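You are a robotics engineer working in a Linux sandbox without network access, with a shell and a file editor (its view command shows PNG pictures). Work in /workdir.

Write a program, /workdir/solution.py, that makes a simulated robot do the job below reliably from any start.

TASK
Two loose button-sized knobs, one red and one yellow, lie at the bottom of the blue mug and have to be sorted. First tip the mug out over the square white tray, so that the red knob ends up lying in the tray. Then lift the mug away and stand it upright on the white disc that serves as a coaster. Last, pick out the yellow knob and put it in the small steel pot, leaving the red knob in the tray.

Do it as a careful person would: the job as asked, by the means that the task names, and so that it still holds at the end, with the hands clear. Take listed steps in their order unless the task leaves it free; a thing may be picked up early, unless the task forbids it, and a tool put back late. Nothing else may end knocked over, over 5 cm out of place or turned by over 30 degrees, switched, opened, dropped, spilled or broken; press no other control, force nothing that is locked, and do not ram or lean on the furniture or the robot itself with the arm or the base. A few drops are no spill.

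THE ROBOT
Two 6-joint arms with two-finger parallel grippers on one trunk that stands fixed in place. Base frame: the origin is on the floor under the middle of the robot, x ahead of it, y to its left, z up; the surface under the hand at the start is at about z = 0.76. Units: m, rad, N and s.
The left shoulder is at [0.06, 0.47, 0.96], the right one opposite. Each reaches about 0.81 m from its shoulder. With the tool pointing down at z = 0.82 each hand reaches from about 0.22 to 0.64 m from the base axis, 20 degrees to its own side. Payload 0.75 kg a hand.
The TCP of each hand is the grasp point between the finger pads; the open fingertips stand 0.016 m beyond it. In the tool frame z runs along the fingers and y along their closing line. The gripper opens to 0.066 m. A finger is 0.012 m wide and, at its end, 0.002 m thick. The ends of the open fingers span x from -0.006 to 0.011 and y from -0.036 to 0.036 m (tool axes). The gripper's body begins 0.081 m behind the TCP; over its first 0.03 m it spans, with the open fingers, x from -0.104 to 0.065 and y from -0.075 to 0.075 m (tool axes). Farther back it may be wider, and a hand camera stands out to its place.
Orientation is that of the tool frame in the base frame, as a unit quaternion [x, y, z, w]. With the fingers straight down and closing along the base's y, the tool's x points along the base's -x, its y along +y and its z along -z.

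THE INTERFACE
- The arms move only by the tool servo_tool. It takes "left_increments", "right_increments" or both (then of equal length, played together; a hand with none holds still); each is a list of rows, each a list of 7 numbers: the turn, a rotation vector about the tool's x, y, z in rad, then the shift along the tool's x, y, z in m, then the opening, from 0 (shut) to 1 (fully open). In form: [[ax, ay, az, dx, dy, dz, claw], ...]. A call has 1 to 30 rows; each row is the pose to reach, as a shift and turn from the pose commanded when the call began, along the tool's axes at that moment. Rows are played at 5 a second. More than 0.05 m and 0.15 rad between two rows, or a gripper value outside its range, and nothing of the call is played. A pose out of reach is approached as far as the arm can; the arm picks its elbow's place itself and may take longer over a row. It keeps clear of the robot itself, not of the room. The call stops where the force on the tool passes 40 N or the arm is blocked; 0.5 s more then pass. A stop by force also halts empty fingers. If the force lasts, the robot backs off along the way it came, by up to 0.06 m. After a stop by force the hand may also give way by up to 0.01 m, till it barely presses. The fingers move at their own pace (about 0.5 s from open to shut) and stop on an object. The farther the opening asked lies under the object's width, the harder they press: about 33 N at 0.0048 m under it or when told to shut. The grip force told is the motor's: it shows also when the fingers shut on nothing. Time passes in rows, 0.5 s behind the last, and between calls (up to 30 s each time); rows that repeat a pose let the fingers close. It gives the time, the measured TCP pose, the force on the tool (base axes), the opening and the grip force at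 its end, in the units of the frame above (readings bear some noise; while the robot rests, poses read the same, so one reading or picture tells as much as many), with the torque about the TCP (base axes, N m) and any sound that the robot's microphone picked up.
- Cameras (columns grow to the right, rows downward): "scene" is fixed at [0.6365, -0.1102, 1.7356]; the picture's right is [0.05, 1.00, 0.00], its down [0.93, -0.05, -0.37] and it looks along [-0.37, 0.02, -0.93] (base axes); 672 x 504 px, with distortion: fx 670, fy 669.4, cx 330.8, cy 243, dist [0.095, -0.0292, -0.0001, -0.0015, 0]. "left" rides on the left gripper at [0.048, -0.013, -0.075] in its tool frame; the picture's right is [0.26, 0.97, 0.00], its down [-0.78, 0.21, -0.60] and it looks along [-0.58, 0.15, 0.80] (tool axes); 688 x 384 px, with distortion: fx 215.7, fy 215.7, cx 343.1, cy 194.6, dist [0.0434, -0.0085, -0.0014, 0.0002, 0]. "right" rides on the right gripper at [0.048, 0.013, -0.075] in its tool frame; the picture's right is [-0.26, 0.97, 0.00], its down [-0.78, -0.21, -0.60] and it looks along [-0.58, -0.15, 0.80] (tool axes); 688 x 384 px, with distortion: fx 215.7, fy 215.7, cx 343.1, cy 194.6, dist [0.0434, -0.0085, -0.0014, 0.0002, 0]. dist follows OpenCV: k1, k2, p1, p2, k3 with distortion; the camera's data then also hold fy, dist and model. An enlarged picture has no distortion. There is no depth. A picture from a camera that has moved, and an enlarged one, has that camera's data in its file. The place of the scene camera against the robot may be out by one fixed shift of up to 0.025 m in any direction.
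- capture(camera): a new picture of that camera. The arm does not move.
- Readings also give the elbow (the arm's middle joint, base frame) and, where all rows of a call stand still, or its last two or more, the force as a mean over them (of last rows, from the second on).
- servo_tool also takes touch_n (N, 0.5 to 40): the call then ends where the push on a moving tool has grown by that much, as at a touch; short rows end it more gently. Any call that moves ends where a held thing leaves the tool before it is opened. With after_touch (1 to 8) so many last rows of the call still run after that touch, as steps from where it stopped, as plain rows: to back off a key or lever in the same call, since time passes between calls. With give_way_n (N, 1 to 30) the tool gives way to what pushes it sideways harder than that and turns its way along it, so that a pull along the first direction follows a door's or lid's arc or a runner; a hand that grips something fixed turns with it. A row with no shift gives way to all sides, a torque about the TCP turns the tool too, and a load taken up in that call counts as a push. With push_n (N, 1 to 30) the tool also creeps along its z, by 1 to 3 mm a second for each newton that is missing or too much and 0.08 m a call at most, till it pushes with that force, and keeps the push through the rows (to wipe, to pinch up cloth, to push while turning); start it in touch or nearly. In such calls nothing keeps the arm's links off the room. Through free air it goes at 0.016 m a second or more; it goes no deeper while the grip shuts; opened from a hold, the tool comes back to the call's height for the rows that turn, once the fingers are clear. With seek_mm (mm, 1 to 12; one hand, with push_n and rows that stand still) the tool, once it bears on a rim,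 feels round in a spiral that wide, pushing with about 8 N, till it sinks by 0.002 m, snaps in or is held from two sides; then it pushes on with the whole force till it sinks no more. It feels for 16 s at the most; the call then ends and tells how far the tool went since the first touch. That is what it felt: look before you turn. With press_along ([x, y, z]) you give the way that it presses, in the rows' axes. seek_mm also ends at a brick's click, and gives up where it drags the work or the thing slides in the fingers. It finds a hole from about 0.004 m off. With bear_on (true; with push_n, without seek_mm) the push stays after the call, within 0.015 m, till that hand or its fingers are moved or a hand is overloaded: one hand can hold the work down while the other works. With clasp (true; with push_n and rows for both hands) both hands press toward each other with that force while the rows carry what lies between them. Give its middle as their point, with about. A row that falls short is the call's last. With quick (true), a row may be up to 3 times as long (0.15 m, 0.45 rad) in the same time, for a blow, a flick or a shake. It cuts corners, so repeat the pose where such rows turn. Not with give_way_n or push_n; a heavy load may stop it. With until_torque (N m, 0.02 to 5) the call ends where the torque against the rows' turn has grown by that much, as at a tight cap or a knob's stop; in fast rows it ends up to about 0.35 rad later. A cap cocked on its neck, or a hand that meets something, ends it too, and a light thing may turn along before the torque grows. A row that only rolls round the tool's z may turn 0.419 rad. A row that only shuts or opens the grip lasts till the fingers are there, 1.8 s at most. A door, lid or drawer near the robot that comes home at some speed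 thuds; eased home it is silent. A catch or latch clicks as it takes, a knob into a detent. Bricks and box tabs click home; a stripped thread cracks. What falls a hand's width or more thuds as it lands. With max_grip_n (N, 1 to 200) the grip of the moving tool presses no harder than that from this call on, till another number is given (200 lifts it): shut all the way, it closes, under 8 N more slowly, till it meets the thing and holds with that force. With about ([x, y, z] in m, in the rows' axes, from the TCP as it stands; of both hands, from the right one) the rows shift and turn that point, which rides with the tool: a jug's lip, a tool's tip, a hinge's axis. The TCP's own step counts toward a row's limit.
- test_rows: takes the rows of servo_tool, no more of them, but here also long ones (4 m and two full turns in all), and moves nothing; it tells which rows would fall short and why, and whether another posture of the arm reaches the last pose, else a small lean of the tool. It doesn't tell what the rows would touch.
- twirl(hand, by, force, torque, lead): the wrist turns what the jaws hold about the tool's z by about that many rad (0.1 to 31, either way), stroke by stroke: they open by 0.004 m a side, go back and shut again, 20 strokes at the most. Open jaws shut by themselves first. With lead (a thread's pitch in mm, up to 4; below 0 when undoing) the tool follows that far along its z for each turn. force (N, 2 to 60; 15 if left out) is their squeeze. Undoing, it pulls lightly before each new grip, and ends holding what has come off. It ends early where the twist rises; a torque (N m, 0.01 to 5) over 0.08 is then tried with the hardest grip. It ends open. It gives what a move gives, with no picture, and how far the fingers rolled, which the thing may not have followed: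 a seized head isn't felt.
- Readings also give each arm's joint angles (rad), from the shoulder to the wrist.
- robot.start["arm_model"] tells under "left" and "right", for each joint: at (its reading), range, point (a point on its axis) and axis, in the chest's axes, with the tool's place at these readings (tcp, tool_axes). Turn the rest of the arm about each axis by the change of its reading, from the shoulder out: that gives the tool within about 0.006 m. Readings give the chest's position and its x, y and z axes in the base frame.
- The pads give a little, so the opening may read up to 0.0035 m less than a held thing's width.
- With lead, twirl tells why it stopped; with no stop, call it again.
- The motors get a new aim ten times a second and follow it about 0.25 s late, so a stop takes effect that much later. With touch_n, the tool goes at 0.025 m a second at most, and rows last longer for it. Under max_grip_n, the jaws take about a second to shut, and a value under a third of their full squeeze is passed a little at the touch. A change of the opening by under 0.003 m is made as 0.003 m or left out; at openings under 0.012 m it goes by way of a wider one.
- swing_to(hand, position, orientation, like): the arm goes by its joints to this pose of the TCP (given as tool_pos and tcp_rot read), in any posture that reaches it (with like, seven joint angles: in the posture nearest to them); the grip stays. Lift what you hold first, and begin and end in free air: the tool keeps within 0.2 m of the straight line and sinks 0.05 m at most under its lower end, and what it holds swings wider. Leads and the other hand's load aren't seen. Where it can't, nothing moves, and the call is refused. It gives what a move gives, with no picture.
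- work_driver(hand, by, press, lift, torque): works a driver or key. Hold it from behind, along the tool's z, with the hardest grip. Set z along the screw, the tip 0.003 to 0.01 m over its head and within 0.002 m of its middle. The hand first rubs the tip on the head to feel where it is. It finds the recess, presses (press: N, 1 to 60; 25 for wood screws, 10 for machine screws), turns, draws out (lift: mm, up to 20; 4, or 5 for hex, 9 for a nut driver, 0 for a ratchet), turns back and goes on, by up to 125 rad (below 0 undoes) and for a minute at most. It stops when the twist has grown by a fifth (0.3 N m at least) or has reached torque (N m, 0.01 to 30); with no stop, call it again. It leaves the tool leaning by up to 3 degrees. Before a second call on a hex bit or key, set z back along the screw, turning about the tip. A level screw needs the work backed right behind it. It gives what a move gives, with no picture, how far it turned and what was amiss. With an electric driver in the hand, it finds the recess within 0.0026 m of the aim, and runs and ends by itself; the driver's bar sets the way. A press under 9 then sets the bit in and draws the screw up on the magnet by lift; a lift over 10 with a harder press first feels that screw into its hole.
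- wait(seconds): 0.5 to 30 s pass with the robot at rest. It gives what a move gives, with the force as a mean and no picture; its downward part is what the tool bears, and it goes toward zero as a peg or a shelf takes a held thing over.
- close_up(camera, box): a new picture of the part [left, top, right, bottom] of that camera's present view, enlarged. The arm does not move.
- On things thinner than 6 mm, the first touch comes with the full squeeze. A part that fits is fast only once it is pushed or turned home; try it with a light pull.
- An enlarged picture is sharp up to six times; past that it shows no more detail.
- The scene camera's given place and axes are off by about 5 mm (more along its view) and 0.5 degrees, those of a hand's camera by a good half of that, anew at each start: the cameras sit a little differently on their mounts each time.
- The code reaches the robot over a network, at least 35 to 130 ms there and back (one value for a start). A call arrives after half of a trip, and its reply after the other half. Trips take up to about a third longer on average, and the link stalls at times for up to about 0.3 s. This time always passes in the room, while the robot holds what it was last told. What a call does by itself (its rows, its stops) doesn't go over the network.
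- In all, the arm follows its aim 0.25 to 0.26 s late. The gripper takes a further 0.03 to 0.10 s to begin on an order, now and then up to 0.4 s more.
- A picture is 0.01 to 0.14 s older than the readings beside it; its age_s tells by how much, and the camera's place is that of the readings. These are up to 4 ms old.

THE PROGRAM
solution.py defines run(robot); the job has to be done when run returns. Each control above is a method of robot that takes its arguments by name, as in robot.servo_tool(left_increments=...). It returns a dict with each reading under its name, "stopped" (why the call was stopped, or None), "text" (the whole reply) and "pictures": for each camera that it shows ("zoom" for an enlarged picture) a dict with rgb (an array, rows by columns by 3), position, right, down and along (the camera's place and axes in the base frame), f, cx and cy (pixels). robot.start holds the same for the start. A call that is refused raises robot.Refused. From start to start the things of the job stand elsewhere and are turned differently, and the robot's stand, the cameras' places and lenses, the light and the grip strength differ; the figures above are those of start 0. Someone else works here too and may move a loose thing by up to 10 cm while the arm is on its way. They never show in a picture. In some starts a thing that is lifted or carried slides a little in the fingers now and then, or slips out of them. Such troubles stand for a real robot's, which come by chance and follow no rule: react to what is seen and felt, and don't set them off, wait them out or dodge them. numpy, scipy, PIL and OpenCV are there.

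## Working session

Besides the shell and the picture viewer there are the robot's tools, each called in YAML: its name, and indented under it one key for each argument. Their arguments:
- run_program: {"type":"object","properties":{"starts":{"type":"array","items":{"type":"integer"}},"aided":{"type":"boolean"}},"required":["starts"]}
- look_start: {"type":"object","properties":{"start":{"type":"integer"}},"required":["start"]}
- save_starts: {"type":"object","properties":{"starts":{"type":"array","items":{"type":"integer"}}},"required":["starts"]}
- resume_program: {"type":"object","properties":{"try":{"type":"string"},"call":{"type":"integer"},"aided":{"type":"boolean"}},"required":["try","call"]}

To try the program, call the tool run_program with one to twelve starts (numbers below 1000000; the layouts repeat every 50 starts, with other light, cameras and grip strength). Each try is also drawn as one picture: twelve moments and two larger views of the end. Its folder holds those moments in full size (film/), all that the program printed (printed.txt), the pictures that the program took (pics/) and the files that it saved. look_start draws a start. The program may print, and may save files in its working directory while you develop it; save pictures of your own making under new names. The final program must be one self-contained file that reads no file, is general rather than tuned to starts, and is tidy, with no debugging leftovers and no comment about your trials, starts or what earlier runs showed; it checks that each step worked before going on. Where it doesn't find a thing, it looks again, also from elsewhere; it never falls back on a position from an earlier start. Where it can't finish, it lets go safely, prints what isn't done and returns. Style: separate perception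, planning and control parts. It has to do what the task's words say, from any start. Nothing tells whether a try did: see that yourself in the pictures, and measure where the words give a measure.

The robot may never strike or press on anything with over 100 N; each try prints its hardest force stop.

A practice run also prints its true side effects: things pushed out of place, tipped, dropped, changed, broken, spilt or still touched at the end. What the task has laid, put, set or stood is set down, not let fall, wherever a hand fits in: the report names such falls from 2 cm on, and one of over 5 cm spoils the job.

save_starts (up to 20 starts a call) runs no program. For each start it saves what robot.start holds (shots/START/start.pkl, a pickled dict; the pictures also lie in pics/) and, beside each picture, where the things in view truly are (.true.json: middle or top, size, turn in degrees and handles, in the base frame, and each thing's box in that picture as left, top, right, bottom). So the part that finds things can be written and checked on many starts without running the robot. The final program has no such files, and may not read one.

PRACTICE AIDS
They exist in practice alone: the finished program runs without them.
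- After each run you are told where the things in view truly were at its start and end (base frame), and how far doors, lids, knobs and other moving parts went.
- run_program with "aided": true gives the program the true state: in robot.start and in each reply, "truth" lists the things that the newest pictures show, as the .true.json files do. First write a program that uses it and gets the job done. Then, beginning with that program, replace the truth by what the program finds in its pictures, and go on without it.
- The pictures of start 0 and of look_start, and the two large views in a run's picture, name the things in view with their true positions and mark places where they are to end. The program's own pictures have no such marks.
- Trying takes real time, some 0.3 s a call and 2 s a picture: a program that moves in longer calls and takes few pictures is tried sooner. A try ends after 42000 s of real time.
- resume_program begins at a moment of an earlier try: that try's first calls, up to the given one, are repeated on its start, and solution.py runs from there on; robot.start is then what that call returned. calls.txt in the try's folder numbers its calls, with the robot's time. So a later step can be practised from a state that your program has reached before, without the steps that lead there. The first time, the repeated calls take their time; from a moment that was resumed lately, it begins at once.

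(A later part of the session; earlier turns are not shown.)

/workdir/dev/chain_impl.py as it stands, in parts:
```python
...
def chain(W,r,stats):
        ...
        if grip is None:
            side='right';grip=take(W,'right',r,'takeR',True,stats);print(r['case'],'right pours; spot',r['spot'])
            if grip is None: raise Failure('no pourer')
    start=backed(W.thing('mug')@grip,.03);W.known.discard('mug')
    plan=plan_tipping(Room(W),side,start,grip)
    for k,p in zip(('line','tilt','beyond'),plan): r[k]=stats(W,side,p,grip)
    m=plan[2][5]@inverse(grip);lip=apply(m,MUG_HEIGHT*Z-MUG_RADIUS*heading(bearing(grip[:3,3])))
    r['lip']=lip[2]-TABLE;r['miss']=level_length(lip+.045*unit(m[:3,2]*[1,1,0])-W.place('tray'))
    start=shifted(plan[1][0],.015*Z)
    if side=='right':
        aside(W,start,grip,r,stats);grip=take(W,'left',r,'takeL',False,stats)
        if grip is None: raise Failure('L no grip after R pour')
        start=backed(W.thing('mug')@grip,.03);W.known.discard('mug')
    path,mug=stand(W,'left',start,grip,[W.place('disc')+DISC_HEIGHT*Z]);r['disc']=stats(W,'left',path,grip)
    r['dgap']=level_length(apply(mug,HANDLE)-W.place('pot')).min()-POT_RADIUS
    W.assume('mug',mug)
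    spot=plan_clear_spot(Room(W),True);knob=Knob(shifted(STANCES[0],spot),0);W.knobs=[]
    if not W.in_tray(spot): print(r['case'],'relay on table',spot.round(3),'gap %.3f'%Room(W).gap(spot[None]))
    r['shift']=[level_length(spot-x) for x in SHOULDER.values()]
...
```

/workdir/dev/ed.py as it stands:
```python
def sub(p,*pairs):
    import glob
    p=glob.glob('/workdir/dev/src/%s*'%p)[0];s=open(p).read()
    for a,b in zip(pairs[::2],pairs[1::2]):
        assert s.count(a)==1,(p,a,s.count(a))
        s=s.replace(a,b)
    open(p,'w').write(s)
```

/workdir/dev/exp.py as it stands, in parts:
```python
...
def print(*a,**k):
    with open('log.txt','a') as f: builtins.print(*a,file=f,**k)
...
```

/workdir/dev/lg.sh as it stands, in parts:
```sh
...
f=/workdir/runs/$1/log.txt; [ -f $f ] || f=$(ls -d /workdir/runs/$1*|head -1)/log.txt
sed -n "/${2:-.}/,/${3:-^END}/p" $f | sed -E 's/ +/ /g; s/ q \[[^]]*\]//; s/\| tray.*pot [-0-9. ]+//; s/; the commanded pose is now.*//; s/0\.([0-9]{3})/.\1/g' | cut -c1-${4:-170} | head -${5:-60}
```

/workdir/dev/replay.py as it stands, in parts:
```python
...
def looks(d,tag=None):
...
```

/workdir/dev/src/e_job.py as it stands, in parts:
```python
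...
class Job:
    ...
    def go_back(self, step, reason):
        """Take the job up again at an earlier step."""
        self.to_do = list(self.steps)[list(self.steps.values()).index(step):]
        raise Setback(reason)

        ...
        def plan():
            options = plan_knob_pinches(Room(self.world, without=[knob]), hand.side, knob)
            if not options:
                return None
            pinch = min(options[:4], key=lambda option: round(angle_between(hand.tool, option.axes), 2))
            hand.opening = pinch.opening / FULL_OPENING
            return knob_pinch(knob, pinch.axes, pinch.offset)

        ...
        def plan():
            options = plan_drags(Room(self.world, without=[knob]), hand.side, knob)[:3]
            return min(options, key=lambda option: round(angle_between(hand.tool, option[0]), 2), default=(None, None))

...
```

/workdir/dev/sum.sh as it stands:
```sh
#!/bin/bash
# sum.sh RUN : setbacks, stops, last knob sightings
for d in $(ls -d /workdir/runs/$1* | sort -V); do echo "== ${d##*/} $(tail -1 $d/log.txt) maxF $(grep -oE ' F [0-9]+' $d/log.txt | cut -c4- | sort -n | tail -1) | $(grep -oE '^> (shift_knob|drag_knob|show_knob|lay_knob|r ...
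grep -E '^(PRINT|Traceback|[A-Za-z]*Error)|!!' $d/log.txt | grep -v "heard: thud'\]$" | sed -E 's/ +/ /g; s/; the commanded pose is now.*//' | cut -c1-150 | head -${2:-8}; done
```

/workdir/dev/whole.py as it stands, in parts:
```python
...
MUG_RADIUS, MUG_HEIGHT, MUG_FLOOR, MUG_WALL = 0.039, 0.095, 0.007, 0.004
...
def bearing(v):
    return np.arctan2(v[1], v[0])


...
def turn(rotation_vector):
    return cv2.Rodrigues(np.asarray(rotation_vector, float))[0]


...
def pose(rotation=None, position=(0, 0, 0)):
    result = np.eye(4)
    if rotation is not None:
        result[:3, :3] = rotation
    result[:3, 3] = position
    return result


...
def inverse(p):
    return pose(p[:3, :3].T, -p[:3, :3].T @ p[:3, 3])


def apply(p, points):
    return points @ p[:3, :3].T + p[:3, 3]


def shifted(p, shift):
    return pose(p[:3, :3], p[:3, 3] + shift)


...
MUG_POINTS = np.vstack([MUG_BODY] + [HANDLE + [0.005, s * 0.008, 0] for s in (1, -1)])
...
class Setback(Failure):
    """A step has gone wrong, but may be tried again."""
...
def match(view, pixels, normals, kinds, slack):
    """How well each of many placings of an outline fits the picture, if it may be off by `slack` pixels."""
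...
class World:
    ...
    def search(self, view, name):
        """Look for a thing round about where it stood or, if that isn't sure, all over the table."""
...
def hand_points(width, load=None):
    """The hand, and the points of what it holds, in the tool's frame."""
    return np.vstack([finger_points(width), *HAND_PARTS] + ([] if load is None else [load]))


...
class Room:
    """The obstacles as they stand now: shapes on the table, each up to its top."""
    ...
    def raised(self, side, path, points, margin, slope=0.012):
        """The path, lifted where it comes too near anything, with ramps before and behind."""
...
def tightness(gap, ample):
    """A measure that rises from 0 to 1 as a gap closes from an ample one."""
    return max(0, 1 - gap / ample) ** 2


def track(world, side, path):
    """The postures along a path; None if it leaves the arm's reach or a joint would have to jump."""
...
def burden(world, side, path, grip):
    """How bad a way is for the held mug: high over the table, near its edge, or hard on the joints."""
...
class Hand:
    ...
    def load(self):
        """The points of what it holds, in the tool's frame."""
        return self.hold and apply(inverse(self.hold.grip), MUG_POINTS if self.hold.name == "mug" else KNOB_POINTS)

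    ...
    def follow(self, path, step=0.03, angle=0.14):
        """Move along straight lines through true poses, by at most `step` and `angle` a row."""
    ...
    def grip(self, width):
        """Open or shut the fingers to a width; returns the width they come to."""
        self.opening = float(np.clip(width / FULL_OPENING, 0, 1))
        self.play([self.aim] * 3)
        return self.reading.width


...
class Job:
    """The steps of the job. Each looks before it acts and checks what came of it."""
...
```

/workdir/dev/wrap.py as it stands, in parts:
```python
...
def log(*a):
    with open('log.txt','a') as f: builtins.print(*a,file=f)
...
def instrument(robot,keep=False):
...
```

resume_program:
  try: "053_start149"
  call: 142
  aided: true

```text
start 149: the program crashed; ended at 243 s after 1 calls; force stops 4, the hardest at 40 N; side effects: tea mug tipped; tea mug is still touched; picture: runs/054_start149/film.png
truly, at the start (base frame, m): mug middle [0.48, -0.439, 0.807], turned -29.0 degrees; badge tub middle [0.375, -0.18, 0.775], turned -172.0 degrees; badge tub top [0.375, -0.18, 0.763], turned -172.0 degrees; blank disc middle [0.48, 0.02, 0.761], turned -90.0 degrees; spare knob middle [0.474, -0.435, 0.775], turned -29.0 degrees; cleaning pot middle [0.406, 0.151, 0.803], turned -137.0 degrees; desk headphones lead middle [0.483, 0.584, 0.763]; mixer sixth channel fader middle [0.604, -0.435, 0.829], slid to 0.0 (shut 0.0, open 0.066); desk headphones middle [0.52, 0.63, 0.797], turned 90.0 degrees; mixer fifth channel fader middle [0.604, -0.381, 0.829], slid to 0.0 (shut 0.0, open 0.066); mixer fourth channel fader middle [0.604, -0.327, 0.829], slid to 0.0 (shut 0.0, open 0.066); mixer third channel fader middle [0.604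, -0.273, 0.829], slid to 0.0 (shut 0.0, open 0.066); drum machine first step key middle [0.579, -0.646, 0.808], slid to -0.0 (shut 0.0, open 0.003); mixer main fader middle [0.67, -0.518, 0.829], slid to 0.066 (shut 0.0, open 0.066); charging pad middle [0.64, 0.335, 0.766], turned -90.0 degrees; mixer second channel fader middle [0.604, -0.219, 0.829], slid to 0.0 (shut 0.0, open 0.066)
truly, at the end (base frame, m): mug middle [0.399, -0.131, 0.911], turned 81.0 degrees; badge tub middle [0.375, -0.18, 0.775], turned -172.0 degrees; spare knob middle [0.34, -0.102, 0.772], turned -58.0 degrees; blank disc middle [0.48, 0.02, 0.761], turned -90.0 degrees; spare knob middle [0.396, -0.147, 0.889], turned -42.0 degrees; cleaning pot middle [0.406, 0.151, 0.803], turned -137.0 degrees; mixer second channel fader middle [0.604, -0.219, 0.829], slid to 0.0 (shut 0.0, open 0.066); cassette recorder stop key middle [0.58, -0.057, 0.819], slid to -0.0 (shut 0.0, open 0.003); mixer third channel fader middle [0.604, -0.273, 0.829], slid to 0.0 (shut 0.0, open 0.066); mixer first channel fader middle [0.637, -0.165, 0.829], slid to 0.033 (shut 0.0, open 0.066); cassette recorder forward key middle [0.58, -0.026, 0.819], slid to -0.0 (shut 0.0, open 0.003); mixer fourth channel fader middle [0.604, -0.327, 0.829], slid to 0.0 (shut 0.0, open 0.066); cassette recorder rewind key middle [0.58, 0.005, 0.819], slid to -0.0 (shut 0.0, open 0.003); cassette recorder level knob middle [0.633, -0.051, 0.825], turned to 135.0 degrees (shut 0.0, open 270.0); mixer fifth channel fader middle [0.604, -0.381, 0.829], slid to 0.0 (shut 0.0, open 0.066); cassette recorder play key middle [0.58, 0.036, 0.819], slid to -0.0 (shut 0.0, open 0.003)
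truly, parts that move: mixer sixth channel fader slides from 0 (shut) to 66 (open) mm: 0 at the start, 0 to 0 on the way, 0 at the end; mixer fifth channel fader slides from 0 (shut) to 66 (open) mm: 0 at the start, 0 to 0 on the way, 0 at the end; mixer fourth channel fader slides from 0 (shut) to 66 (open) mm: 0 at the start, 0 to 0 on the way, 0 at the end; mixer third channel fader slides from 0 (shut) to 66 (open) mm: 0 at the start, 0 to 0 on the way, 0 at the end; drum machine first step key slides from 0 (shut) to 3 (open) mm: -0 at the start, -0 to -0 on the way, -0 at the end; mixer main fader slides from 0 (shut) to 66 (open) mm: 66 at the start, 66 to 66 on the way, 66 at the end; mixer second channel fader slides from 0 (shut) to 66 (open) mm: 0 at the start, 0 to 0 on the way, 0 at the end; drum machine second step key slides from 0 (shut) to 3 (open) mm: -0 at the start, -0 to -0 on the way, -0 at the end
tool [0.3851, -0.1779, 0.9406] axes
 [[-0.973 -0.203  0.11 ]
 [ 0.208 -0.564  0.799]
 [-0.1    0.8    0.591]] q [0.412, 0.843, 0.0, 2.073, 2.238, 2.072, -1.477]
Traceback (most recent call last):
  File "solution.py", line 12, in run
    show(robot,'start')
    ~~~~^^^^^^^^^^^^^^^
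  File "solution.py", line 8, in show
    print(tag,cam,[(t['name'][:4],np.round(t['centre'],3).tolist(),t['tilt'],t['yaw']) for t in m+ks],'w %.4f'%r['right_width'])
                                                                                                               ~^^^^^^^^^^^^^^^
KeyError: 'right_width'
```

```bash
cd /workdir && cat > solution.py <<'E'
import sys; sys.path.insert(0,'/workdir/dev')
from whole import *
np.set_printoptions(precision=4,suppress=True)
def show(robot,tag,full=False):
    for cam in('scene',):
        r=robot.capture(camera=cam);T=r['truth']
        m=[t for t in T if t['name']=='mug'];ks=[t for t in T if t['name']=='spare knob']
        print(tag,cam,[(t['name'][:4],np.round(t['centre'],4).tolist(),t['tilt'],t['yaw']) for t in m+ks])
        if full: print(m,ks)
def run(robot):
    s=robot.start;R=Rotation.from_quat(s['right_tcp_rot']).as_matrix()
    show(robot,'start',True)
    robot.capture(camera='right')
    robot.wait(seconds=3);show(robot,'waited')
    side=-np.sign(R[2,1])
    about=[0,side*0.0365,0]
    for a0,a1 in((0,.24),(0,.24),(0,-.48),(0,-.24),(0,-.24),(0,.48)):
        rows=[[0,0,a,0,0,0,0] for a in np.linspace(a0,a1,5)[1:].tolist()]
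        r=robot.servo_tool(right_increments=rows,about=about);print(r['stopped'],r['text'][-60:])
        show(robot,'roll %.2f'%a1)
E
```

```text
(no output)
```

resume_program:
  try: "053_start149"
  call: 142
  aided: true

```text
start 149: the program ran to its end; ended at 256 s after 16 calls; force stops 0; side effects: tea mug tipped; tea mug is still touched; picture: runs/055_start149/film.png
truly, at the start (base frame, m): mug middle [0.48, -0.439, 0.807], turned -29.0 degrees; badge tub middle [0.375, -0.18, 0.775], turned -172.0 degrees; badge tub top [0.375, -0.18, 0.763], turned -172.0 degrees; blank disc middle [0.48, 0.02, 0.761], turned -90.0 degrees; spare knob middle [0.474, -0.435, 0.775], turned -29.0 degrees; cleaning pot middle [0.406, 0.151, 0.803], turned -137.0 degrees; desk headphones lead middle [0.483, 0.584, 0.763]; mixer sixth channel fader middle [0.604, -0.435, 0.829], slid to 0.0 (shut 0.0, open 0.066); desk headphones middle [0.52, 0.63, 0.797], turned 90.0 degrees; mixer fifth channel fader middle [0.604, -0.381, 0.829], slid to 0.0 (shut 0.0, open 0.066); mixer fourth channel fader middle [0.604, -0.327, 0.829], slid to 0.0 (shut 0.0, open 0.066); mixer third channel fader middle [0.604, -0.273, 0.829], slid to 0.0 (shut 0.0, open 0.066); drum machine first step key middle [0.579, -0.646, 0.808], slid to -0.0 (shut 0.0, open 0.003); mixer main fader middle [0.67, -0.518, 0.829], slid to 0.066 (shut 0.0, open 0.066); charging pad middle [0.64, 0.335, 0.766], turned -90.0 degrees; mixer second channel fader middle [0.604, -0.219, 0.829], slid to 0.0 (shut 0.0, open 0.066)
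truly, at the end (base frame, m): mug middle [0.397, -0.131, 0.915], turned 81.0 degrees; badge tub middle [0.375, -0.18, 0.775], turned -172.0 degrees; spare knob middle [0.334, -0.087, 0.772], turned -79.0 degrees; badge tub top [0.375, -0.18, 0.763], turned -172.0 degrees; blank disc middle [0.48, 0.02, 0.761], turned -90.0 degrees; spare knob middle [0.319, -0.13, 0.772], turned 94.0 degrees; cleaning pot middle [0.406, 0.151, 0.803], turned -137.0 degrees; mixer second channel fader middle [0.604, -0.219, 0.829], slid to 0.0 (shut 0.0, open 0.066); cassette recorder stop key middle [0.58, -0.057, 0.819], slid to -0.0 (shut 0.0, open 0.003); mixer third channel fader middle [0.604, -0.273, 0.829], slid to 0.0 (shut 0.0, open 0.066); mixer first channel fader middle [0.637, -0.165, 0.829], slid to 0.033 (shut 0.0, open 0.066); cassette recorder forward key middle [0.58, -0.026, 0.819], slid to -0.0 (shut 0.0, open 0.003); mixer fourth channel fader middle [0.604, -0.327, 0.829], slid to 0.0 (shut 0.0, open 0.066); cassette recorder rewind key middle [0.58, 0.005, 0.819], slid to -0.0 (shut 0.0, open 0.003); cassette recorder level knob middle [0.633, -0.051, 0.825], turned to 135.0 degrees (shut 0.0, open 270.0); mixer fifth channel fader middle [0.604, -0.381, 0.829], slid to 0.0 (shut 0.0, open 0.066)
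truly, parts that move: mixer sixth channel fader slides from 0 (shut) to 66 (open) mm: 0 at the start, 0 to 0 on the way, 0 at the end; mixer fifth channel fader slides from 0 (shut) to 66 (open) mm: 0 at the start, 0 to 0 on the way, 0 at the end; mixer fourth channel fader slides from 0 (shut) to 66 (open) mm: 0 at the start, 0 to 0 on the way, 0 at the end; mixer third channel fader slides from 0 (shut) to 66 (open) mm: 0 at the start, 0 to 0 on the way, 0 at the end; drum machine first step key slides from 0 (shut) to 3 (open) mm: -0 at the start, -0 to -0 on the way, -0 at the end; mixer main fader slides from 0 (shut) to 66 (open) mm: 66 at the start, 66 to 66 on the way, 66 at the end; mixer second channel fader slides from 0 (shut) to 66 (open) mm: 0 at the start, 0 to 0 on the way, 0 at the end; cassette recorder stop key slides from 0 (shut) to 3 (open) mm: -0 at the start, -0 to -0 on the way, -0 at the end
start scene [('mug', [0.399, -0.131, 0.911], 126, 81.0), ('spar', [0.34, -0.102, 0.772], 0, -58.0), ('spar', [0.396, -0.147, 0.889], 131, -42.0)]
[{'name': 'mug', 'centre': [0.399, -0.131, 0.911], 'size': [0.116, 0.078, 0.095], 'yaw': 81.0, 'tilt': 126, 'foot_top_z': [0.836, 0.986], 'handles': [[0.403, -0.106, 0.863]]}] [{'name': 'spare knob', 'centre': [0.34, -0.102, 0.772], 'size': [0.02, 0.02, 0.016], 'yaw': -58.0, 'tilt': 0, 'foot_top_z': [0.764, 0.78]}, {'name': 'spare knob', 'centre': [0.396, -0.147, 0.889], 'size': [0.02, 0.02, 0.016], 'yaw': -42.0, 'tilt': 131, 'foot_top_z': [0.873, 0.905]}]
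waited scene [('mug', [0.399, -0.131, 0.912], 126, 81.0), ('spar', [0.34, -0.102, 0.772], 0, -58.0), ('spar', [0.396, -0.147, 0.89], 131, -42.0)]
None  0.0, 1.0]]
heard: thud
stops so far: 4, the hardest at 40 N
roll 0.24 scene [('mug', [0.394, -0.131, 0.918], 127, 103.0), ('spar', [0.334, -0.087, 0.772], 0, -79.0), ('spar', [0.323, -0.127, 0.775], 20, 94.0)]
None  0.0], [0.0, 0.0, 1.0]]
stops so far: 4, the hardest at 40 N
roll 0.24 scene [('mug', [0.389, -0.132, 0.925], 127, 121.0), ('spar', [0.334, -0.087, 0.772], 0, -79.0), ('spar', [0.319, -0.13, 0.772], 0, 94.0)]
None  0.0], [0.0, 0.0, 1.0]]
stops so far: 4, the hardest at 40 N
roll -0.48 scene [('mug', [0.401, -0.131, 0.915], 126, 80.0), ('spar', [0.334, -0.087, 0.772], 0, -79.0), ('spar', [0.319, -0.13, 0.772], 0, 94.0)]
None  0.0], [0.0, 0.0, 1.0]]
stops so far: 4, the hardest at 40 N
roll -0.24 scene [('mug', [0.404, -0.131, 0.915], 127, 58.0), ('spar', [0.334, -0.087, 0.772], 0, -79.0), ('spar', [0.319, -0.13, 0.772], 0, 94.0)]
None  0.0], [0.0, 0.0, 1.0]]
stops so far: 4, the hardest at 40 N
roll -0.24 scene [('mug', [0.41, -0.133, 0.92], 127, 39.0), ('spar', [0.334, -0.087, 0.772], 0, -79.0), ('spar', [0.319, -0.13, 0.772], 0, 94.0)]
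None  0.0], [0.0, 0.0, 1.0]]
stops so far: 4, the hardest at 40 N
roll 0.48 scene [('mug', [0.397, -0.131, 0.914], 126, 81.0), ('spar', [0.334, -0.087, 0.772], 0, -79.0), ('spar', [0.319, -0.13, 0.772], 0, 94.0)]
```

```bash
cd /workdir && cat > /tmp/az.py <<'E'
import sys,pickle,glob,re,os;sys.path.insert(0,'/workdir/dev')
from whole import *
rows=[]
for d in sorted(glob.glob('/workdir/runs/0[345]*')):
    if not os.path.exists(d+'/looks.pkl') or not os.path.exists(d+'/log.txt'): continue
    L=open(d+'/log.txt').read().split('\n')
    held={}
    with open(d+'/looks.pkl','rb') as f:
        while True:
            try: r=pickle.load(f)
            except Exception: break
            if r['tag']=='held': held[r['n']]=r['grip']
    last=None;intip=False
    for i,l in enumerate(L):
        if l.startswith('> tip_mug'): intip=True
        m=re.match(r'\s+held #(\d+)',l)
        if m: last=int(m.group(1))
        if l.startswith('> rest_mug') and intip:
            intip=False
            rest='\n'.join(L[i:]);nxt=re.search(r"> sort_knobs|> tip_mug",rest)
            stay=bool(nxt) and "don't both show" in rest[:nxt.start()]
            if last in held: rows.append((round(np.degrees(bearing(held[last][:3,3]))%360),stay,d[-13:]))
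rows.sort()
print(len(rows));print(' '.join('%d%s'%(a,'*('+d+')' if s else '') for a,s,d in rows))
E
python3 /tmp/az.py; cat runs/048_start38/printed.txt | head
```

```text
73
60 60 60 90 105 120 120 120 120 120 120 120 120 135 135 150 150 150 150 151 165 165 165 165 165 165 165 179 179 179*(/053_start149) 180 180 180 180 180 180 180 180 180 180 180 180 180 180 180 180 181 181 181 181 181 181 181 181 181 181 181 181 181 181*(/035_start116) 194 195 195 195 195 195 195 225 225 238 254 254 300
Trying again: the knobs don't both show in the tray.
```

```bash
cd /workdir && python3 - <<'E'
import sys;sys.path.insert(0,'dev')
from ed import sub
sub('c_',
'''    return burden(room.world, side, sum(plan, [])[3:], grip) if plan else np.inf
''','''    # With the handle lowermost, the knobs have to slide over its root, where they can catch.
    snag = 2 * tightness(np.pi - abs(bearing(grip[:3, 3])), 0.8)
    return burden(room.world, side, sum(plan, [])[3:], grip) + snag if plan else np.inf
''',
'''def tipping_cost(''','''def plan_rocking(room, side, start, grip, points):
    """A way to roll the tipped mug about its axis and back, to either side where the arm allows."""
    mug, path = start @ inverse(grip), []
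    for sign in (1, -1):
        rolled = [mug @ pose(turn(sign * roll * Z)) @ grip for roll in np.arange(5) * 0.1]
        rolled = room.raised(side, rolled, points, 0.011)
        if track(room.world, side, rolled):
            path += rolled + rolled[-2::-1]
    return path


def tipping_cost(''')
sub('e_',
'''        # A knob that has stayed in the mug needs a steeper slope.
        further = 0.2 * min(self.pourings, 2)
''','''        # A knob that has stayed in the mug is rocked loose; if that fails too, it gets a steeper slope.
        further = 0.2 * np.clip(self.pourings - 1, 0, 2)
''',
'''        self.robot.wait(seconds=1.0)
''','''        if self.pourings:
            hand.follow(plan_rocking(Room(self.world), hand.side, beyond[-1], hand.hold.grip, hand.points), angle=0.06)
        self.robot.wait(seconds=1.0)
''',
'''        self.mug_tipped, self.pourings = False, 0
''','''        self.mug_tipped, self.pourings, self.miscounts = False, 0, 0
''',
'''            raise Setback("the two knobs can't be made out")
''','''            # A knob that shows nowhere, even at a second count, may be hidden in the mug after all.
            self.miscounts += 1
            self.go_back(self.sort_knobs if self.miscounts % 2 else self.tip_mug, "the two knobs can't be made out")
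''')
E
grep -n "def holds_knob" -A10 dev/src/e_job.py
cat >> dev/chain_impl.py <<'E'
E
python3 - <<'E'
p='/workdir/dev/chain_impl.py';s=open(p).read()
s=s.replace("    start=shifted(plan[1][0],.015*Z)\n","    start=shifted(plan[1][0],.015*Z)\n    r['az']=np.degrees(bearing(grip[:3,3]))%360;r['rock']=len(plan_rocking(Room(W),side,plan[2][-1],grip,hand_points(MUG_WALL,apply(inverse(grip),MUG_POINTS))))\n")
open(p,'w').write(s)
p='/workdir/dev/t_chain.py';s=open(p).read()
s+="    print('az',sorted(Counter(round(r['az']) for r in R if 'az' in r).items()),'rock',Counter(r.get('rock') for r in R))\n"
open(p,'w').write(s)
E
dev/build.sh; ls /tmp/chain_*; time python3 dev/t_chain.py r2 1
```

```text
381:    def holds_knob(self, name):
382-        """Look into the pot or the mug for a knob."""
383-        for choice in range(3):
384-            self.locate(self.left, name)
385-            if self.overlook(self.left, self.world.place(name), 0.24, choice) and \
386-                    self.cameras.knobs_in("left", lambda: self.world.inside(name)):
387-                return True
388-        return False
389-
390-    def inspect(self, knob, choice=0):
391-        """Look at a knob from close by; tells whether it was seen."""
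/tmp/chain_e1.pkl
/tmp/chain_e2.pkl
/tmp/chain_e3.pkl
/tmp/chain_e4.pkl
/tmp/chain_new.pkl
/tmp/chain_new2.pkl
/tmp/chain_new3.pkl
/tmp/chain_old.pkl
/tmp/chain_r1.pkl
cases 50 time med 10.4 max 55.8 fails []
takeR   n=50 elbow min 1.08 p10 1.59 med 1.81 n<.8: 0 | height med 0.000 p90 0.000 max 0.000 n>.07: 0 worst (12, 0) (0, 0)
carry   n=50 elbow min 0.65 p10 1.03 med 1.26 n<.8: 1 | height med 0.050 p90 0.098 max 0.099 n>.07: 14 worst (20, 0) (20, 0)
takeL   n=50 elbow min 0.91 p10 0.98 med 1.12 n<.8: 0 | height med 0.000 p90 0.000 max 0.000 n>.07: 0 worst (0, 0) (0, 0)
line    n=50 elbow min 0.90 p10 1.02 med 1.13 n<.8: 0 | height med 0.038 p90 0.054 max 0.101 n>.07: 2 worst (38, 0) (20, 0)
tilt    n=50 elbow min 0.91 p10 1.02 med 1.21 n<.8: 0 | height med 0.052 p90 0.058 max 0.080 n>.07: 3 worst (38, 0) (36, 0)
beyond  n=50 elbow min 1.13 p10 1.21 med 1.48 n<.8: 0 | height med 0.073 p90 0.097 max 0.109 n>.07: 32 worst (20, 0) (38, 0)
disc    n=50 elbow min 0.68 p10 0.98 med 1.19 n<.8: 1 | height med 0.053 p90 0.073 max 0.100 n>.07: 9 worst (49, 0) (14, 0)
carry mug middle beyond edge pct 0/10/25/50 [0.056 0.069 0.08  0.09 ] n<.03: 0 n<0: 0
line mug middle beyond edge pct 0/10/25/50 [0.056 0.06  0.078 0.09 ] n<.03: 0 n<0: 0
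tilt mug middle beyond edge pct 0/10/25/50 [0.063 0.079 0.1   0.118] n<.03: 0 n<0: 0
beyond mug middle beyond edge pct 0/10/25/50 [0.066 0.092 0.112 0.135] n<.03: 0 n<0: 0
disc mug middle beyond edge pct 0/10/25/50 [0.072 0.099 0.113 0.129] n<.03: 0 n<0: 0
spot beyond edge [(np.float64(0.06), (5, 0)), (np.float64(0.06), (15, 0)), (np.float64(0.06), (16, 0)), (np.float64(0.06), (22, 0)), (np.float64(0.06), (20, 0))]
pinch elbow [(0.89, (38, 0)), (0.97, (6, 0)), (0.97, (12, 0)), (1.0, (32, 0)), (1.01, (20, 0)), (1.02, (45, 0)), (1.07, (14, 0)), (1.07, (29, 0))]
hgap [0.038 0.06  0.205]
dgap [0.036 0.047 0.093]
miss [0.025 0.028 0.065]
lip [0.041 0.06  0.072]
az [(60, 1), (105, 3), (120, 7), (135, 11), (150, 8), (165, 10), (195, 4), (210, 1), (225, 1), (285, 1), (300, 3)] rock Counter({18: 48, 9: 2})
real	5m30.475s
user	10m38.589s
sys	0m0.199s
```

```bash
cd /workdir && python3 - <<'E'
import pickle,numpy as np
for t in('e4','r2'):
    R=[r for r in pickle.load(open('/tmp/chain_%s.pkl'%t,'rb')) if r['case'][1]==0 and 'lip' in r]
    print(t,len(R),'lip',np.percentile([r['lip'] for r in R],[50,90,100]).round(3),'beyond h',np.percentile([r['beyond'][1] for r in R],[50,90,100]).round(3))
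R=pickle.load(open('/tmp/chain_r2.pkl','rb'))
print(sorted((round(r['az']),round(r['lip']*1e3),r['case'][0]) for r in R))
print([(r['case'],round(r['t'])) for r in R if r['t']>20])
E
cat > dev/drv_rock.py <<'E'
import sys; sys.path.insert(0,'/workdir/dev')
from wrap import *
import whole
def run(robot):
    ko=whole.Job.knobs_are_out
    whole.Job.knobs_are_out=lambda j: ko(j) and False
    robot=instrument(robot)
    try: whole.run(robot)
    except Exception: log(traceback.format_exc());print('CRASH')
    log('END #%d t=%.0f'%(robot.n,robot.t))
E
cp dev/drv_rock.py solution.py
```

```text
Traceback (most recent call last):
  File "<stdin>", line 4, in <module>
IndexError: index -1 is out of bounds for axis 0 with size 0
```

run_program:
  starts: [70,72,86]
  aided: true

```text
start 70: the program ran to its end; ended at 295 s after 181 calls; force stops 0; side effects: none; picture: runs/056_start70/film.png
truly, at the start (base frame, m): mug middle [0.473, -0.382, 0.807], turned 8.0 degrees; badge tub middle [0.426, -0.106, 0.775], turned -86.0 degrees; spare knob middle [0.444, -0.386, 0.775], turned 8.0 degrees; badge tub top [0.426, -0.106, 0.763], turned -86.0 degrees; blank disc middle [0.477, 0.142, 0.761], turned 92.0 degrees; spare knob middle [0.466, -0.383, 0.775], turned 8.0 degrees; cleaning pot middle [0.334, 0.161, 0.803], turned 152.0 degrees; cassette recorder stop key middle [0.58, 0.093, 0.819], slid to -0.0 (shut 0.0, open 0.003); cassette recorder forward key middle [0.58, 0.124, 0.819], slid to -0.0 (shut 0.0, open 0.003); mixer second channel fader middle [0.604, -0.069, 0.829], slid to 0.0 (shut 0.0, open 0.066); cassette recorder rewind key middle [0.58, 0.155, 0.819], slid to -0.0 (shut 0.0, open 0.003); mixer third channel fader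 middle [0.604, -0.123, 0.829], slid to 0.0 (shut 0.0, open 0.066); mixer first channel fader middle [0.637, -0.015, 0.829], slid to 0.033 (shut 0.0, open 0.066); cassette recorder play key middle [0.58, 0.186, 0.819], slid to -0.0 (shut 0.0, open 0.003); mixer sixth channel fader middle [0.604, -0.285, 0.829], slid to 0.0 (shut 0.0, open 0.066); cassette recorder level knob middle [0.633, 0.099, 0.825], turned to 135.0 degrees (shut 0.0, open 270.0)
truly, at the end (base frame, m): mug middle [0.479, 0.155, 0.809], turned 75.0 degrees; badge tub middle [0.41, -0.166, 0.775], turned -86.0 degrees; spare knob middle [0.422, -0.158, 0.773], turned 63.0 degrees; badge tub top [0.41, -0.166, 0.763], turned -86.0 degrees; blank disc middle [0.479, 0.138, 0.761], turned 92.0 degrees; spare knob middle [0.312, 0.18, 0.773], turned 47.0 degrees; cleaning pot middle [0.334, 0.161, 0.803], turned 152.0 degrees
truly, parts that move: cassette recorder stop key slides from 0 (shut) to 3 (open) mm: -0 at the start, -0 to -0 on the way, -0 at the end; cassette recorder forward key slides from 0 (shut) to 3 (open) mm: -0 at the start, -0 to -0 on the way, -0 at the end; mixer second channel fader slides from 0 (shut) to 66 (open) mm: 0 at the start, 0 to 0 on the way, 0 at the end; cassette recorder rewind key slides from 0 (shut) to 3 (open) mm: -0 at the start, -0 to -0 on the way, -0 at the end; mixer third channel fader slides from 0 (shut) to 66 (open) mm: 0 at the start, 0 to 0 on the way, 0 at the end; mixer first channel fader slides from 0 (shut) to 66 (open) mm: 33 at the start, 33 to 33 on the way, 33 at the end; cassette recorder play key slides from 0 (shut) to 3 (open) mm: -0 at the start, -0 to -0 on the way, -0 at the end; mixer sixth channel fader slides from 0 (shut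) to 66 (open) mm: 0 at the start, 0 to 0 on the way, 0 at the end

start 72: the program ran to its end; ended at 351 s after 183 calls; force stops 2, the hardest at 40 N; side effects: none; picture: runs/056_start72/film.png
truly, at the start (base frame, m): mug middle [0.332, -0.344, 0.807], turned 102.0 degrees; badge tub middle [0.329, -0.114, 0.775], turned -4.0 degrees; spare knob middle [0.338, -0.372, 0.775], turned 102.0 degrees; badge tub top [0.329, -0.114, 0.763], turned -4.0 degrees; blank disc middle [0.43, 0.12, 0.761], turned -90.0 degrees; spare knob middle [0.334, -0.35, 0.775], turned 102.0 degrees; cleaning pot middle [0.278, 0.126, 0.803], turned -31.0 degrees; mixer sixth channel fader middle [0.554, -0.335, 0.829], slid to 0.0 (shut 0.0, open 0.066); cell tester lid middle [0.553, 0.29, 0.82], turned to -0.0 degrees (shut 0.0, open 100.0); mixer fifth channel fader middle [0.554, -0.281, 0.829], slid to 0.0 (shut 0.0, open 0.066); drum machine first step key middle [0.529, -0.546, 0.808], slid to -0.0 (shut 0.0, open 0.003); charging pad middle [0.59, 0.435, 0.766], turned -90.0 degrees; mixer fourth channel fader middle [0.554, -0.227, 0.829], slid to 0.0 (shut 0.0, open 0.066); mixer main fader middle [0.62, -0.418, 0.829], slid to 0.066 (shut 0.0, open 0.066); desk headphones lead middle [0.433, 0.684, 0.763]; cell tester test key middle [0.532, 0.242, 0.799], slid to -0.0 (shut 0.0, open 0.003)
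truly, at the end (base frame, m): mug middle [0.445, 0.101, 0.809], turned -65.0 degrees; badge tub middle [0.329, -0.114, 0.775], turned -4.0 degrees; spare knob middle [0.433, -0.116, 0.772], turned 71.0 degrees; badge tub top [0.329, -0.114, 0.763], turned -4.0 degrees; blank disc middle [0.431, 0.118, 0.761], turned -90.0 degrees; spare knob middle [0.252, 0.109, 0.773], turned -129.0 degrees; cleaning pot middle [0.278, 0.126, 0.803], turned -31.0 degrees
truly, parts that move: mixer sixth channel fader slides from 0 (shut) to 66 (open) mm: 0 at the start, 0 to 0 on the way, 0 at the end; cell tester lid turns from 0 (shut) to 100 (open) degrees: -0 at the start, -0 to -0 on the way, -0 at the end; mixer fifth channel fader slides from 0 (shut) to 66 (open) mm: 0 at the start, 0 to 0 on the way, 0 at the end; drum machine first step key slides from 0 (shut) to 3 (open) mm: -0 at the start, -0 to -0 on the way, -0 at the end; mixer fourth channel fader slides from 0 (shut) to 66 (open) mm: 0 at the start, 0 to 0 on the way, 0 at the end; mixer main fader slides from 0 (shut) to 66 (open) mm: 66 at the start, 66 to 66 on the way, 66 at the end; cell tester test key slides from 0 (shut) to 3 (open) mm: -0 at the start, -0 to -0 on the way, -0 at the end; mixer third channel fader slides from 0 (shut) to 66 (open) mm: 0 at the start, 0 to 0 on the way, 0 at the end

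start 86: the program ran to its end; ended at 286 s after 153 calls; force stops 0; side effects: none; picture: runs/056_start86/film.png
truly, at the start (base frame, m): mug middle [0.439, -0.396, 0.807], turned -64.0 degrees; badge tub middle [0.352, -0.103, 0.775], turned -6.0 degrees; spare knob middle [0.426, -0.37, 0.775], turned -64.0 degrees; badge tub top [0.352, -0.103, 0.763], turned -6.0 degrees; blank disc middle [0.419, 0.256, 0.761], turned 84.0 degrees; spare knob middle [0.436, -0.39, 0.775], turned -64.0 degrees; cleaning pot middle [0.297, 0.114, 0.803], turned 165.0 degrees; mixer sixth channel fader middle [0.554, -0.335, 0.829], slid to 0.0 (shut 0.0, open 0.066); cassette recorder stop key middle [0.53, 0.043, 0.819], slid to -0.0 (shut 0.0, open 0.003); cassette recorder forward key middle [0.53, 0.074, 0.819], slid to -0.0 (shut 0.0, open 0.003); mixer fifth channel fader middle [0.554, -0.281, 0.829], slid to 0.0 (shut 0.0, open 0.066); cassette recorder rewind key middle [0.53, 0.105, 0.819], slid to -0.0 (shut 0.0, open 0.003); cassette recorder play key middle [0.53, 0.136, 0.819], slid to -0.0 (shut 0.0, open 0.003); mixer fourth channel fader middle [0.554, -0.227, 0.829], slid to 0.0 (shut 0.0, open 0.066); cassette recorder record key middle [0.53, 0.167, 0.819], slid to -0.0 (shut 0.0, open 0.003); cassette recorder level knob middle [0.583, 0.049, 0.825], turned to 135.0 degrees (shut 0.0, open 270.0)
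truly, at the end (base frame, m): mug middle [0.432, 0.271, 0.809], turned 62.0 degrees; badge tub middle [0.352, -0.103, 0.775], turned -6.0 degrees; spare knob middle [0.351, 0.002, 0.773], turned 145.0 degrees; badge tub top [0.352, -0.103, 0.763], turned -6.0 degrees; blank disc middle [0.42, 0.255, 0.761], turned 84.0 degrees; spare knob middle [0.294, 0.13, 0.773], turned -86.0 degrees; cleaning pot middle [0.297, 0.114, 0.803], turned 165.0 degrees
truly, parts that move: mixer sixth channel fader slides from 0 (shut) to 66 (open) mm: 0 at the start, 0 to 0 on the way, 0 at the end; cassette recorder stop key slides from 0 (shut) to 3 (open) mm: -0 at the start, -0 to -0 on the way, -0 at the end; cassette recorder forward key slides from 0 (shut) to 3 (open) mm: -0 at the start, -0 to -0 on the way, -0 at the end; mixer fifth channel fader slides from 0 (shut) to 66 (open) mm: 0 at the start, 0 to 0 on the way, 0 at the end; cassette recorder rewind key slides from 0 (shut) to 3 (open) mm: -0 at the start, -0 to -0 on the way, -0 at the end; cassette recorder play key slides from 0 (shut) to 3 (open) mm: -0 at the start, -0 to -0 on the way, -0 at the end; mixer fourth channel fader slides from 0 (shut) to 66 (open) mm: 0 at the start, 0 to 0 on the way, 0 at the end; cassette recorder record key slides from 0 (shut) to 3 (open) mm: -0 at the start, -0 to -0 on the way, -0 at the end
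```

```bash
cd /workdir && dev/sum.sh 056 10; python3 - <<'E'
import pickle,numpy as np
for t in('e2','e3','r2'):
    R=[r for r in pickle.load(open('/tmp/chain_%s.pkl'%t,'rb')) if r['case'][1]==0 and 'lip' in r]
    if R: print(t,len(R),'lip',np.percentile([r['lip'] for r in R],[50,90,100]).round(3),'beyond h',np.percentile([r['beyond'][1] for r in R],[50,90,100]).round(3))
R=pickle.load(open('/tmp/chain_r2.pkl','rb'))
print(sorted((round(r['az']),round(r['lip']*1e3),r['case'][0]) for r in R))
print([(r['case'],round(r['t'])) for r in R if r['t']>20])
E
grep -B12 -A6 '!!.*stopped' runs/056_start72/log.txt | sed -E 's/ +/ /g; s/\| tray.*pot [-0-9. ]+//; s/; the commanded pose is now.*//; s/0\.([0-9]{3})/.\1/g' | cut -c1-190 | head -40
```

```text
== 056_start70 END #181 t=295 maxF 32 | shift_knob lay_knob 
PRINT #75 t=135 Trying again: the knobs don't both show in the tray.
== 056_start72 END #183 t=350 maxF 33 | 
 !! #60 t=100.7 stopped in row 13 (left hand): the held thing left the tool
PRINT #60 t=101 Trying again: the mug slipped from the fingers.
 !! #90 t=178.8 stopped in row 16 (left hand): the force on the tool passed its limit at 40 N (the readings are from after the stop)
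PRINT #100 t=199 Trying again: the knobs don't both show in the tray.
 !! #113 t=233.1 stopped in row 4 (left hand): the force on the tool passed its limit at 40 N (the readings are from after the stop)
== 056_start86 END #153 t=286 maxF 41 | 
PRINT #77 t=153 Trying again: the knobs don't both show in the tray.
e2 50 lip [0.049 0.062 0.088] beyond h [0.074 0.099 0.129]
e3 50 lip [0.041 0.061 0.072] beyond h [0.072 0.096 0.099]
r2 50 lip [0.041 0.06  0.072] beyond h [0.073 0.097 0.109]
[(60, 68, 49), (105, 41, 15), (105, 41, 24), (105, 41, 26), (120, 41, 2), (120, 41, 6), (120, 41, 11), (120, 41, 13), (120, 41, 47), (120, 57, 0), (120, 58, 36), (135, 41, 34), (135, 41, 35), (135, 41, 42), (135, 45, 19), (135, 53, 1), (135, 56, 48), (135, 57, 18), (135, 58, 4), (135, 58, 14), (135, 60, 44), (135, 70, 38), (150, 41, 9), (150, 41, 29), (150, 41, 37), (150, 41, 45), (150, 48, 28), (150, 56, 41), (150, 61, 32), (150, 72, 20), (165, 41, 7), (165, 41, 21), (165, 41, 23), (165, 41, 27), (165, 41, 39), (165, 41, 40), (165, 41, 43), (165, 45, 46), (165, 57, 30), (165, 61, 31), (195, 41, 5), (195, 41, 16), (195, 47, 8), (195, 50, 12), (210, 60, 22), (225, 45, 33), (285, 41, 17), (300, 41, 10), (300, 41, 25), (300, 46, 3)]
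[((10, 0), 26), ((17, 0), 24), ((25, 0), 56), ((26, 0), 48)]
 l follow #50 at [ .272 -.024 .888] err [3.4 0.2 1.1] 0.5° q [ 1.2 0.7 1. -0. 1.4 1.5] w 33.9 F 7
 look #51 left [] -> disc,mug,pot,tray mug -0.4 -2.7 0.7° | mug .276 -.074 .811 t0 y-117 | knob .290 -.048 .779 t0 y-117 | knob .279 -.067 .779 t0 y-117
 l follow #52 at [ .272 -.025 .888] err [3.6 0.3 1.4] 0.4° q [ 1.2 0.7 1. -0. 1.4 1.5] w 33.9 F 25
 l settle x2 #54 at [ .272 -.025 .888] err [-0.2 -0. -0.9] 0.2° q [ 1.2 0.7 1. -0. 1.4 1.5] w 33.9 F 18
 l follow #55 at [ .272 -.025 .838] err [ 0. -0.7 2.8] 0.4° q [ 1.2 0.8 1.1 -0. 1.3 1.5] w 33.9 F 7
> lift_mug #55 t=92.7 left
 grip .000 -> .0049
 l follow #57 at [ .272 -.025 .868] err [ 1.9 -2.4 2.8] 0.8° q [ 1.2 0.7 1.1 -0. 1.3 1.5] w 4.9 F 12
> confirm #57 t=95.9 tray
 look #58 scene ['tray'] -> disc,pot,tray | mug .272 -.077 .841 t1 y-124 | knob .288 -.053 .809 t1 y-125 | knob .276 -.071 .809 t1 y-124
> check_hold #58 t=95.9 left
 held #59 depth 17.5 turn [ 0.5 -1.1 -6.9] | mug .272 -.077 .841 t1 y-124 | knob .288 -.053 .809 t1 y-125 | knob .276 -.071 .809 t1 y-124
 !! #60 t=100.7 stopped in row 13 (left hand): the held thing left the tool
PRINT #60 t=101 Trying again: the mug slipped from the fingers.
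> recover #60 t=100.7
> leave_mug #60 t=100.7 left
 l follow #61 at [ .288 -0.04 .969] err [ 0.4 -0.4 14. ] 1.7° q [ 1.2 0.6 1. -0.2 1.3 0.8] w 0.0 F 8
 l follow #62 at [0.23 0.32 1.17] err [-3.6 3.3 4.4] 1.8° q [ 0.8 -0.5 1.7 -0.1 1.8 0.5] w 65.8 F 8
> tip_mug #62 t=108.0
--
 look #80 scene ['tray'] -> disc,pot,tray | mug .298 -.061 .843 t1 y-153 | knob .329 -.042 .810 t1 y-180 | knob .306 -.062 .811 t1 y-166
> check_hold #80 t=148.4 left
 held #81 depth 21.7 turn [0.1 0.8 3.8] | mug .298 -.061 .843 t1 y-153 | knob .329 -.042 .811 t1 y-180 | knob .306 -.062 .811 t1 y-166
 l follow #83 at [ .347 -.084 .895] err [ 0.5 -1. 4.6] 0.5° q [1. 0.7 1.1 0.4 0.8 0.7] w 4.2 F 25
> confirm #83 t=159.8 tray
 look #84 scene ['tray'] -> disc,tray | mug .362 -.067 .852 t35 y14 | knob .325 -.077 .821 t35 y4 | knob .342 -.071 .816 t35 y-3
> check_hold #84 t=159.8 left
 held #85 depth 22.5 turn [-0.2 -0.4 1.8] | mug .362 -.067 .852 t35 y14 | knob .325 -.077 .821 t35 y4 | knob .342 -.071 .816 t35 y-3
 l follow #86 at [ .347 -0.17 .879] err [ 1.6 -0.9 0.2] 0.4° q [ 1. 1.1 1.1 2.4 1. -1. ] w 4.2 F 18
 l follow #87 at [ .347 -0.15 .923] err [-0.8 -1.8 -1.6] 0.6° q [ 1. 1.1 1.2 2.5 1.2 -1.1] w 4.2 F 26
 l follow #88 at [ .347 -.139 .948] err [ 0.6 -2.6 5.9] 0.8° q [ 1. 1.1 1.2 2.6 1.3 -1.2] w 4.2 F 10
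> rest_mug #89 t=175.1
 !! #90 t=178.8 stopped in row 16 (left hand): the force on the tool passed its limit at 40 N (the readings are from after the stop)
 l follow #93 at [ .347 -.084 0.91 ] err [ 0.8 -2. 10.1] 2.0° q [1. 0.7 1.1 0.4 0.8 0.7] w 4.2 F 15
> hold_mug #93 t=193.1 left
> confirm #93 t=193.1 disc
 look #94 scene ['disc'] -> disc,tray | mug .363 -.069 .873 t36 y14 | knob .433 -.116 .772 t0 y71 | knob .292 -.157 .773 t97 y-13
> stand_mug #94 t=193.1 left
> check_hold #94 t=193.1 left
--
```

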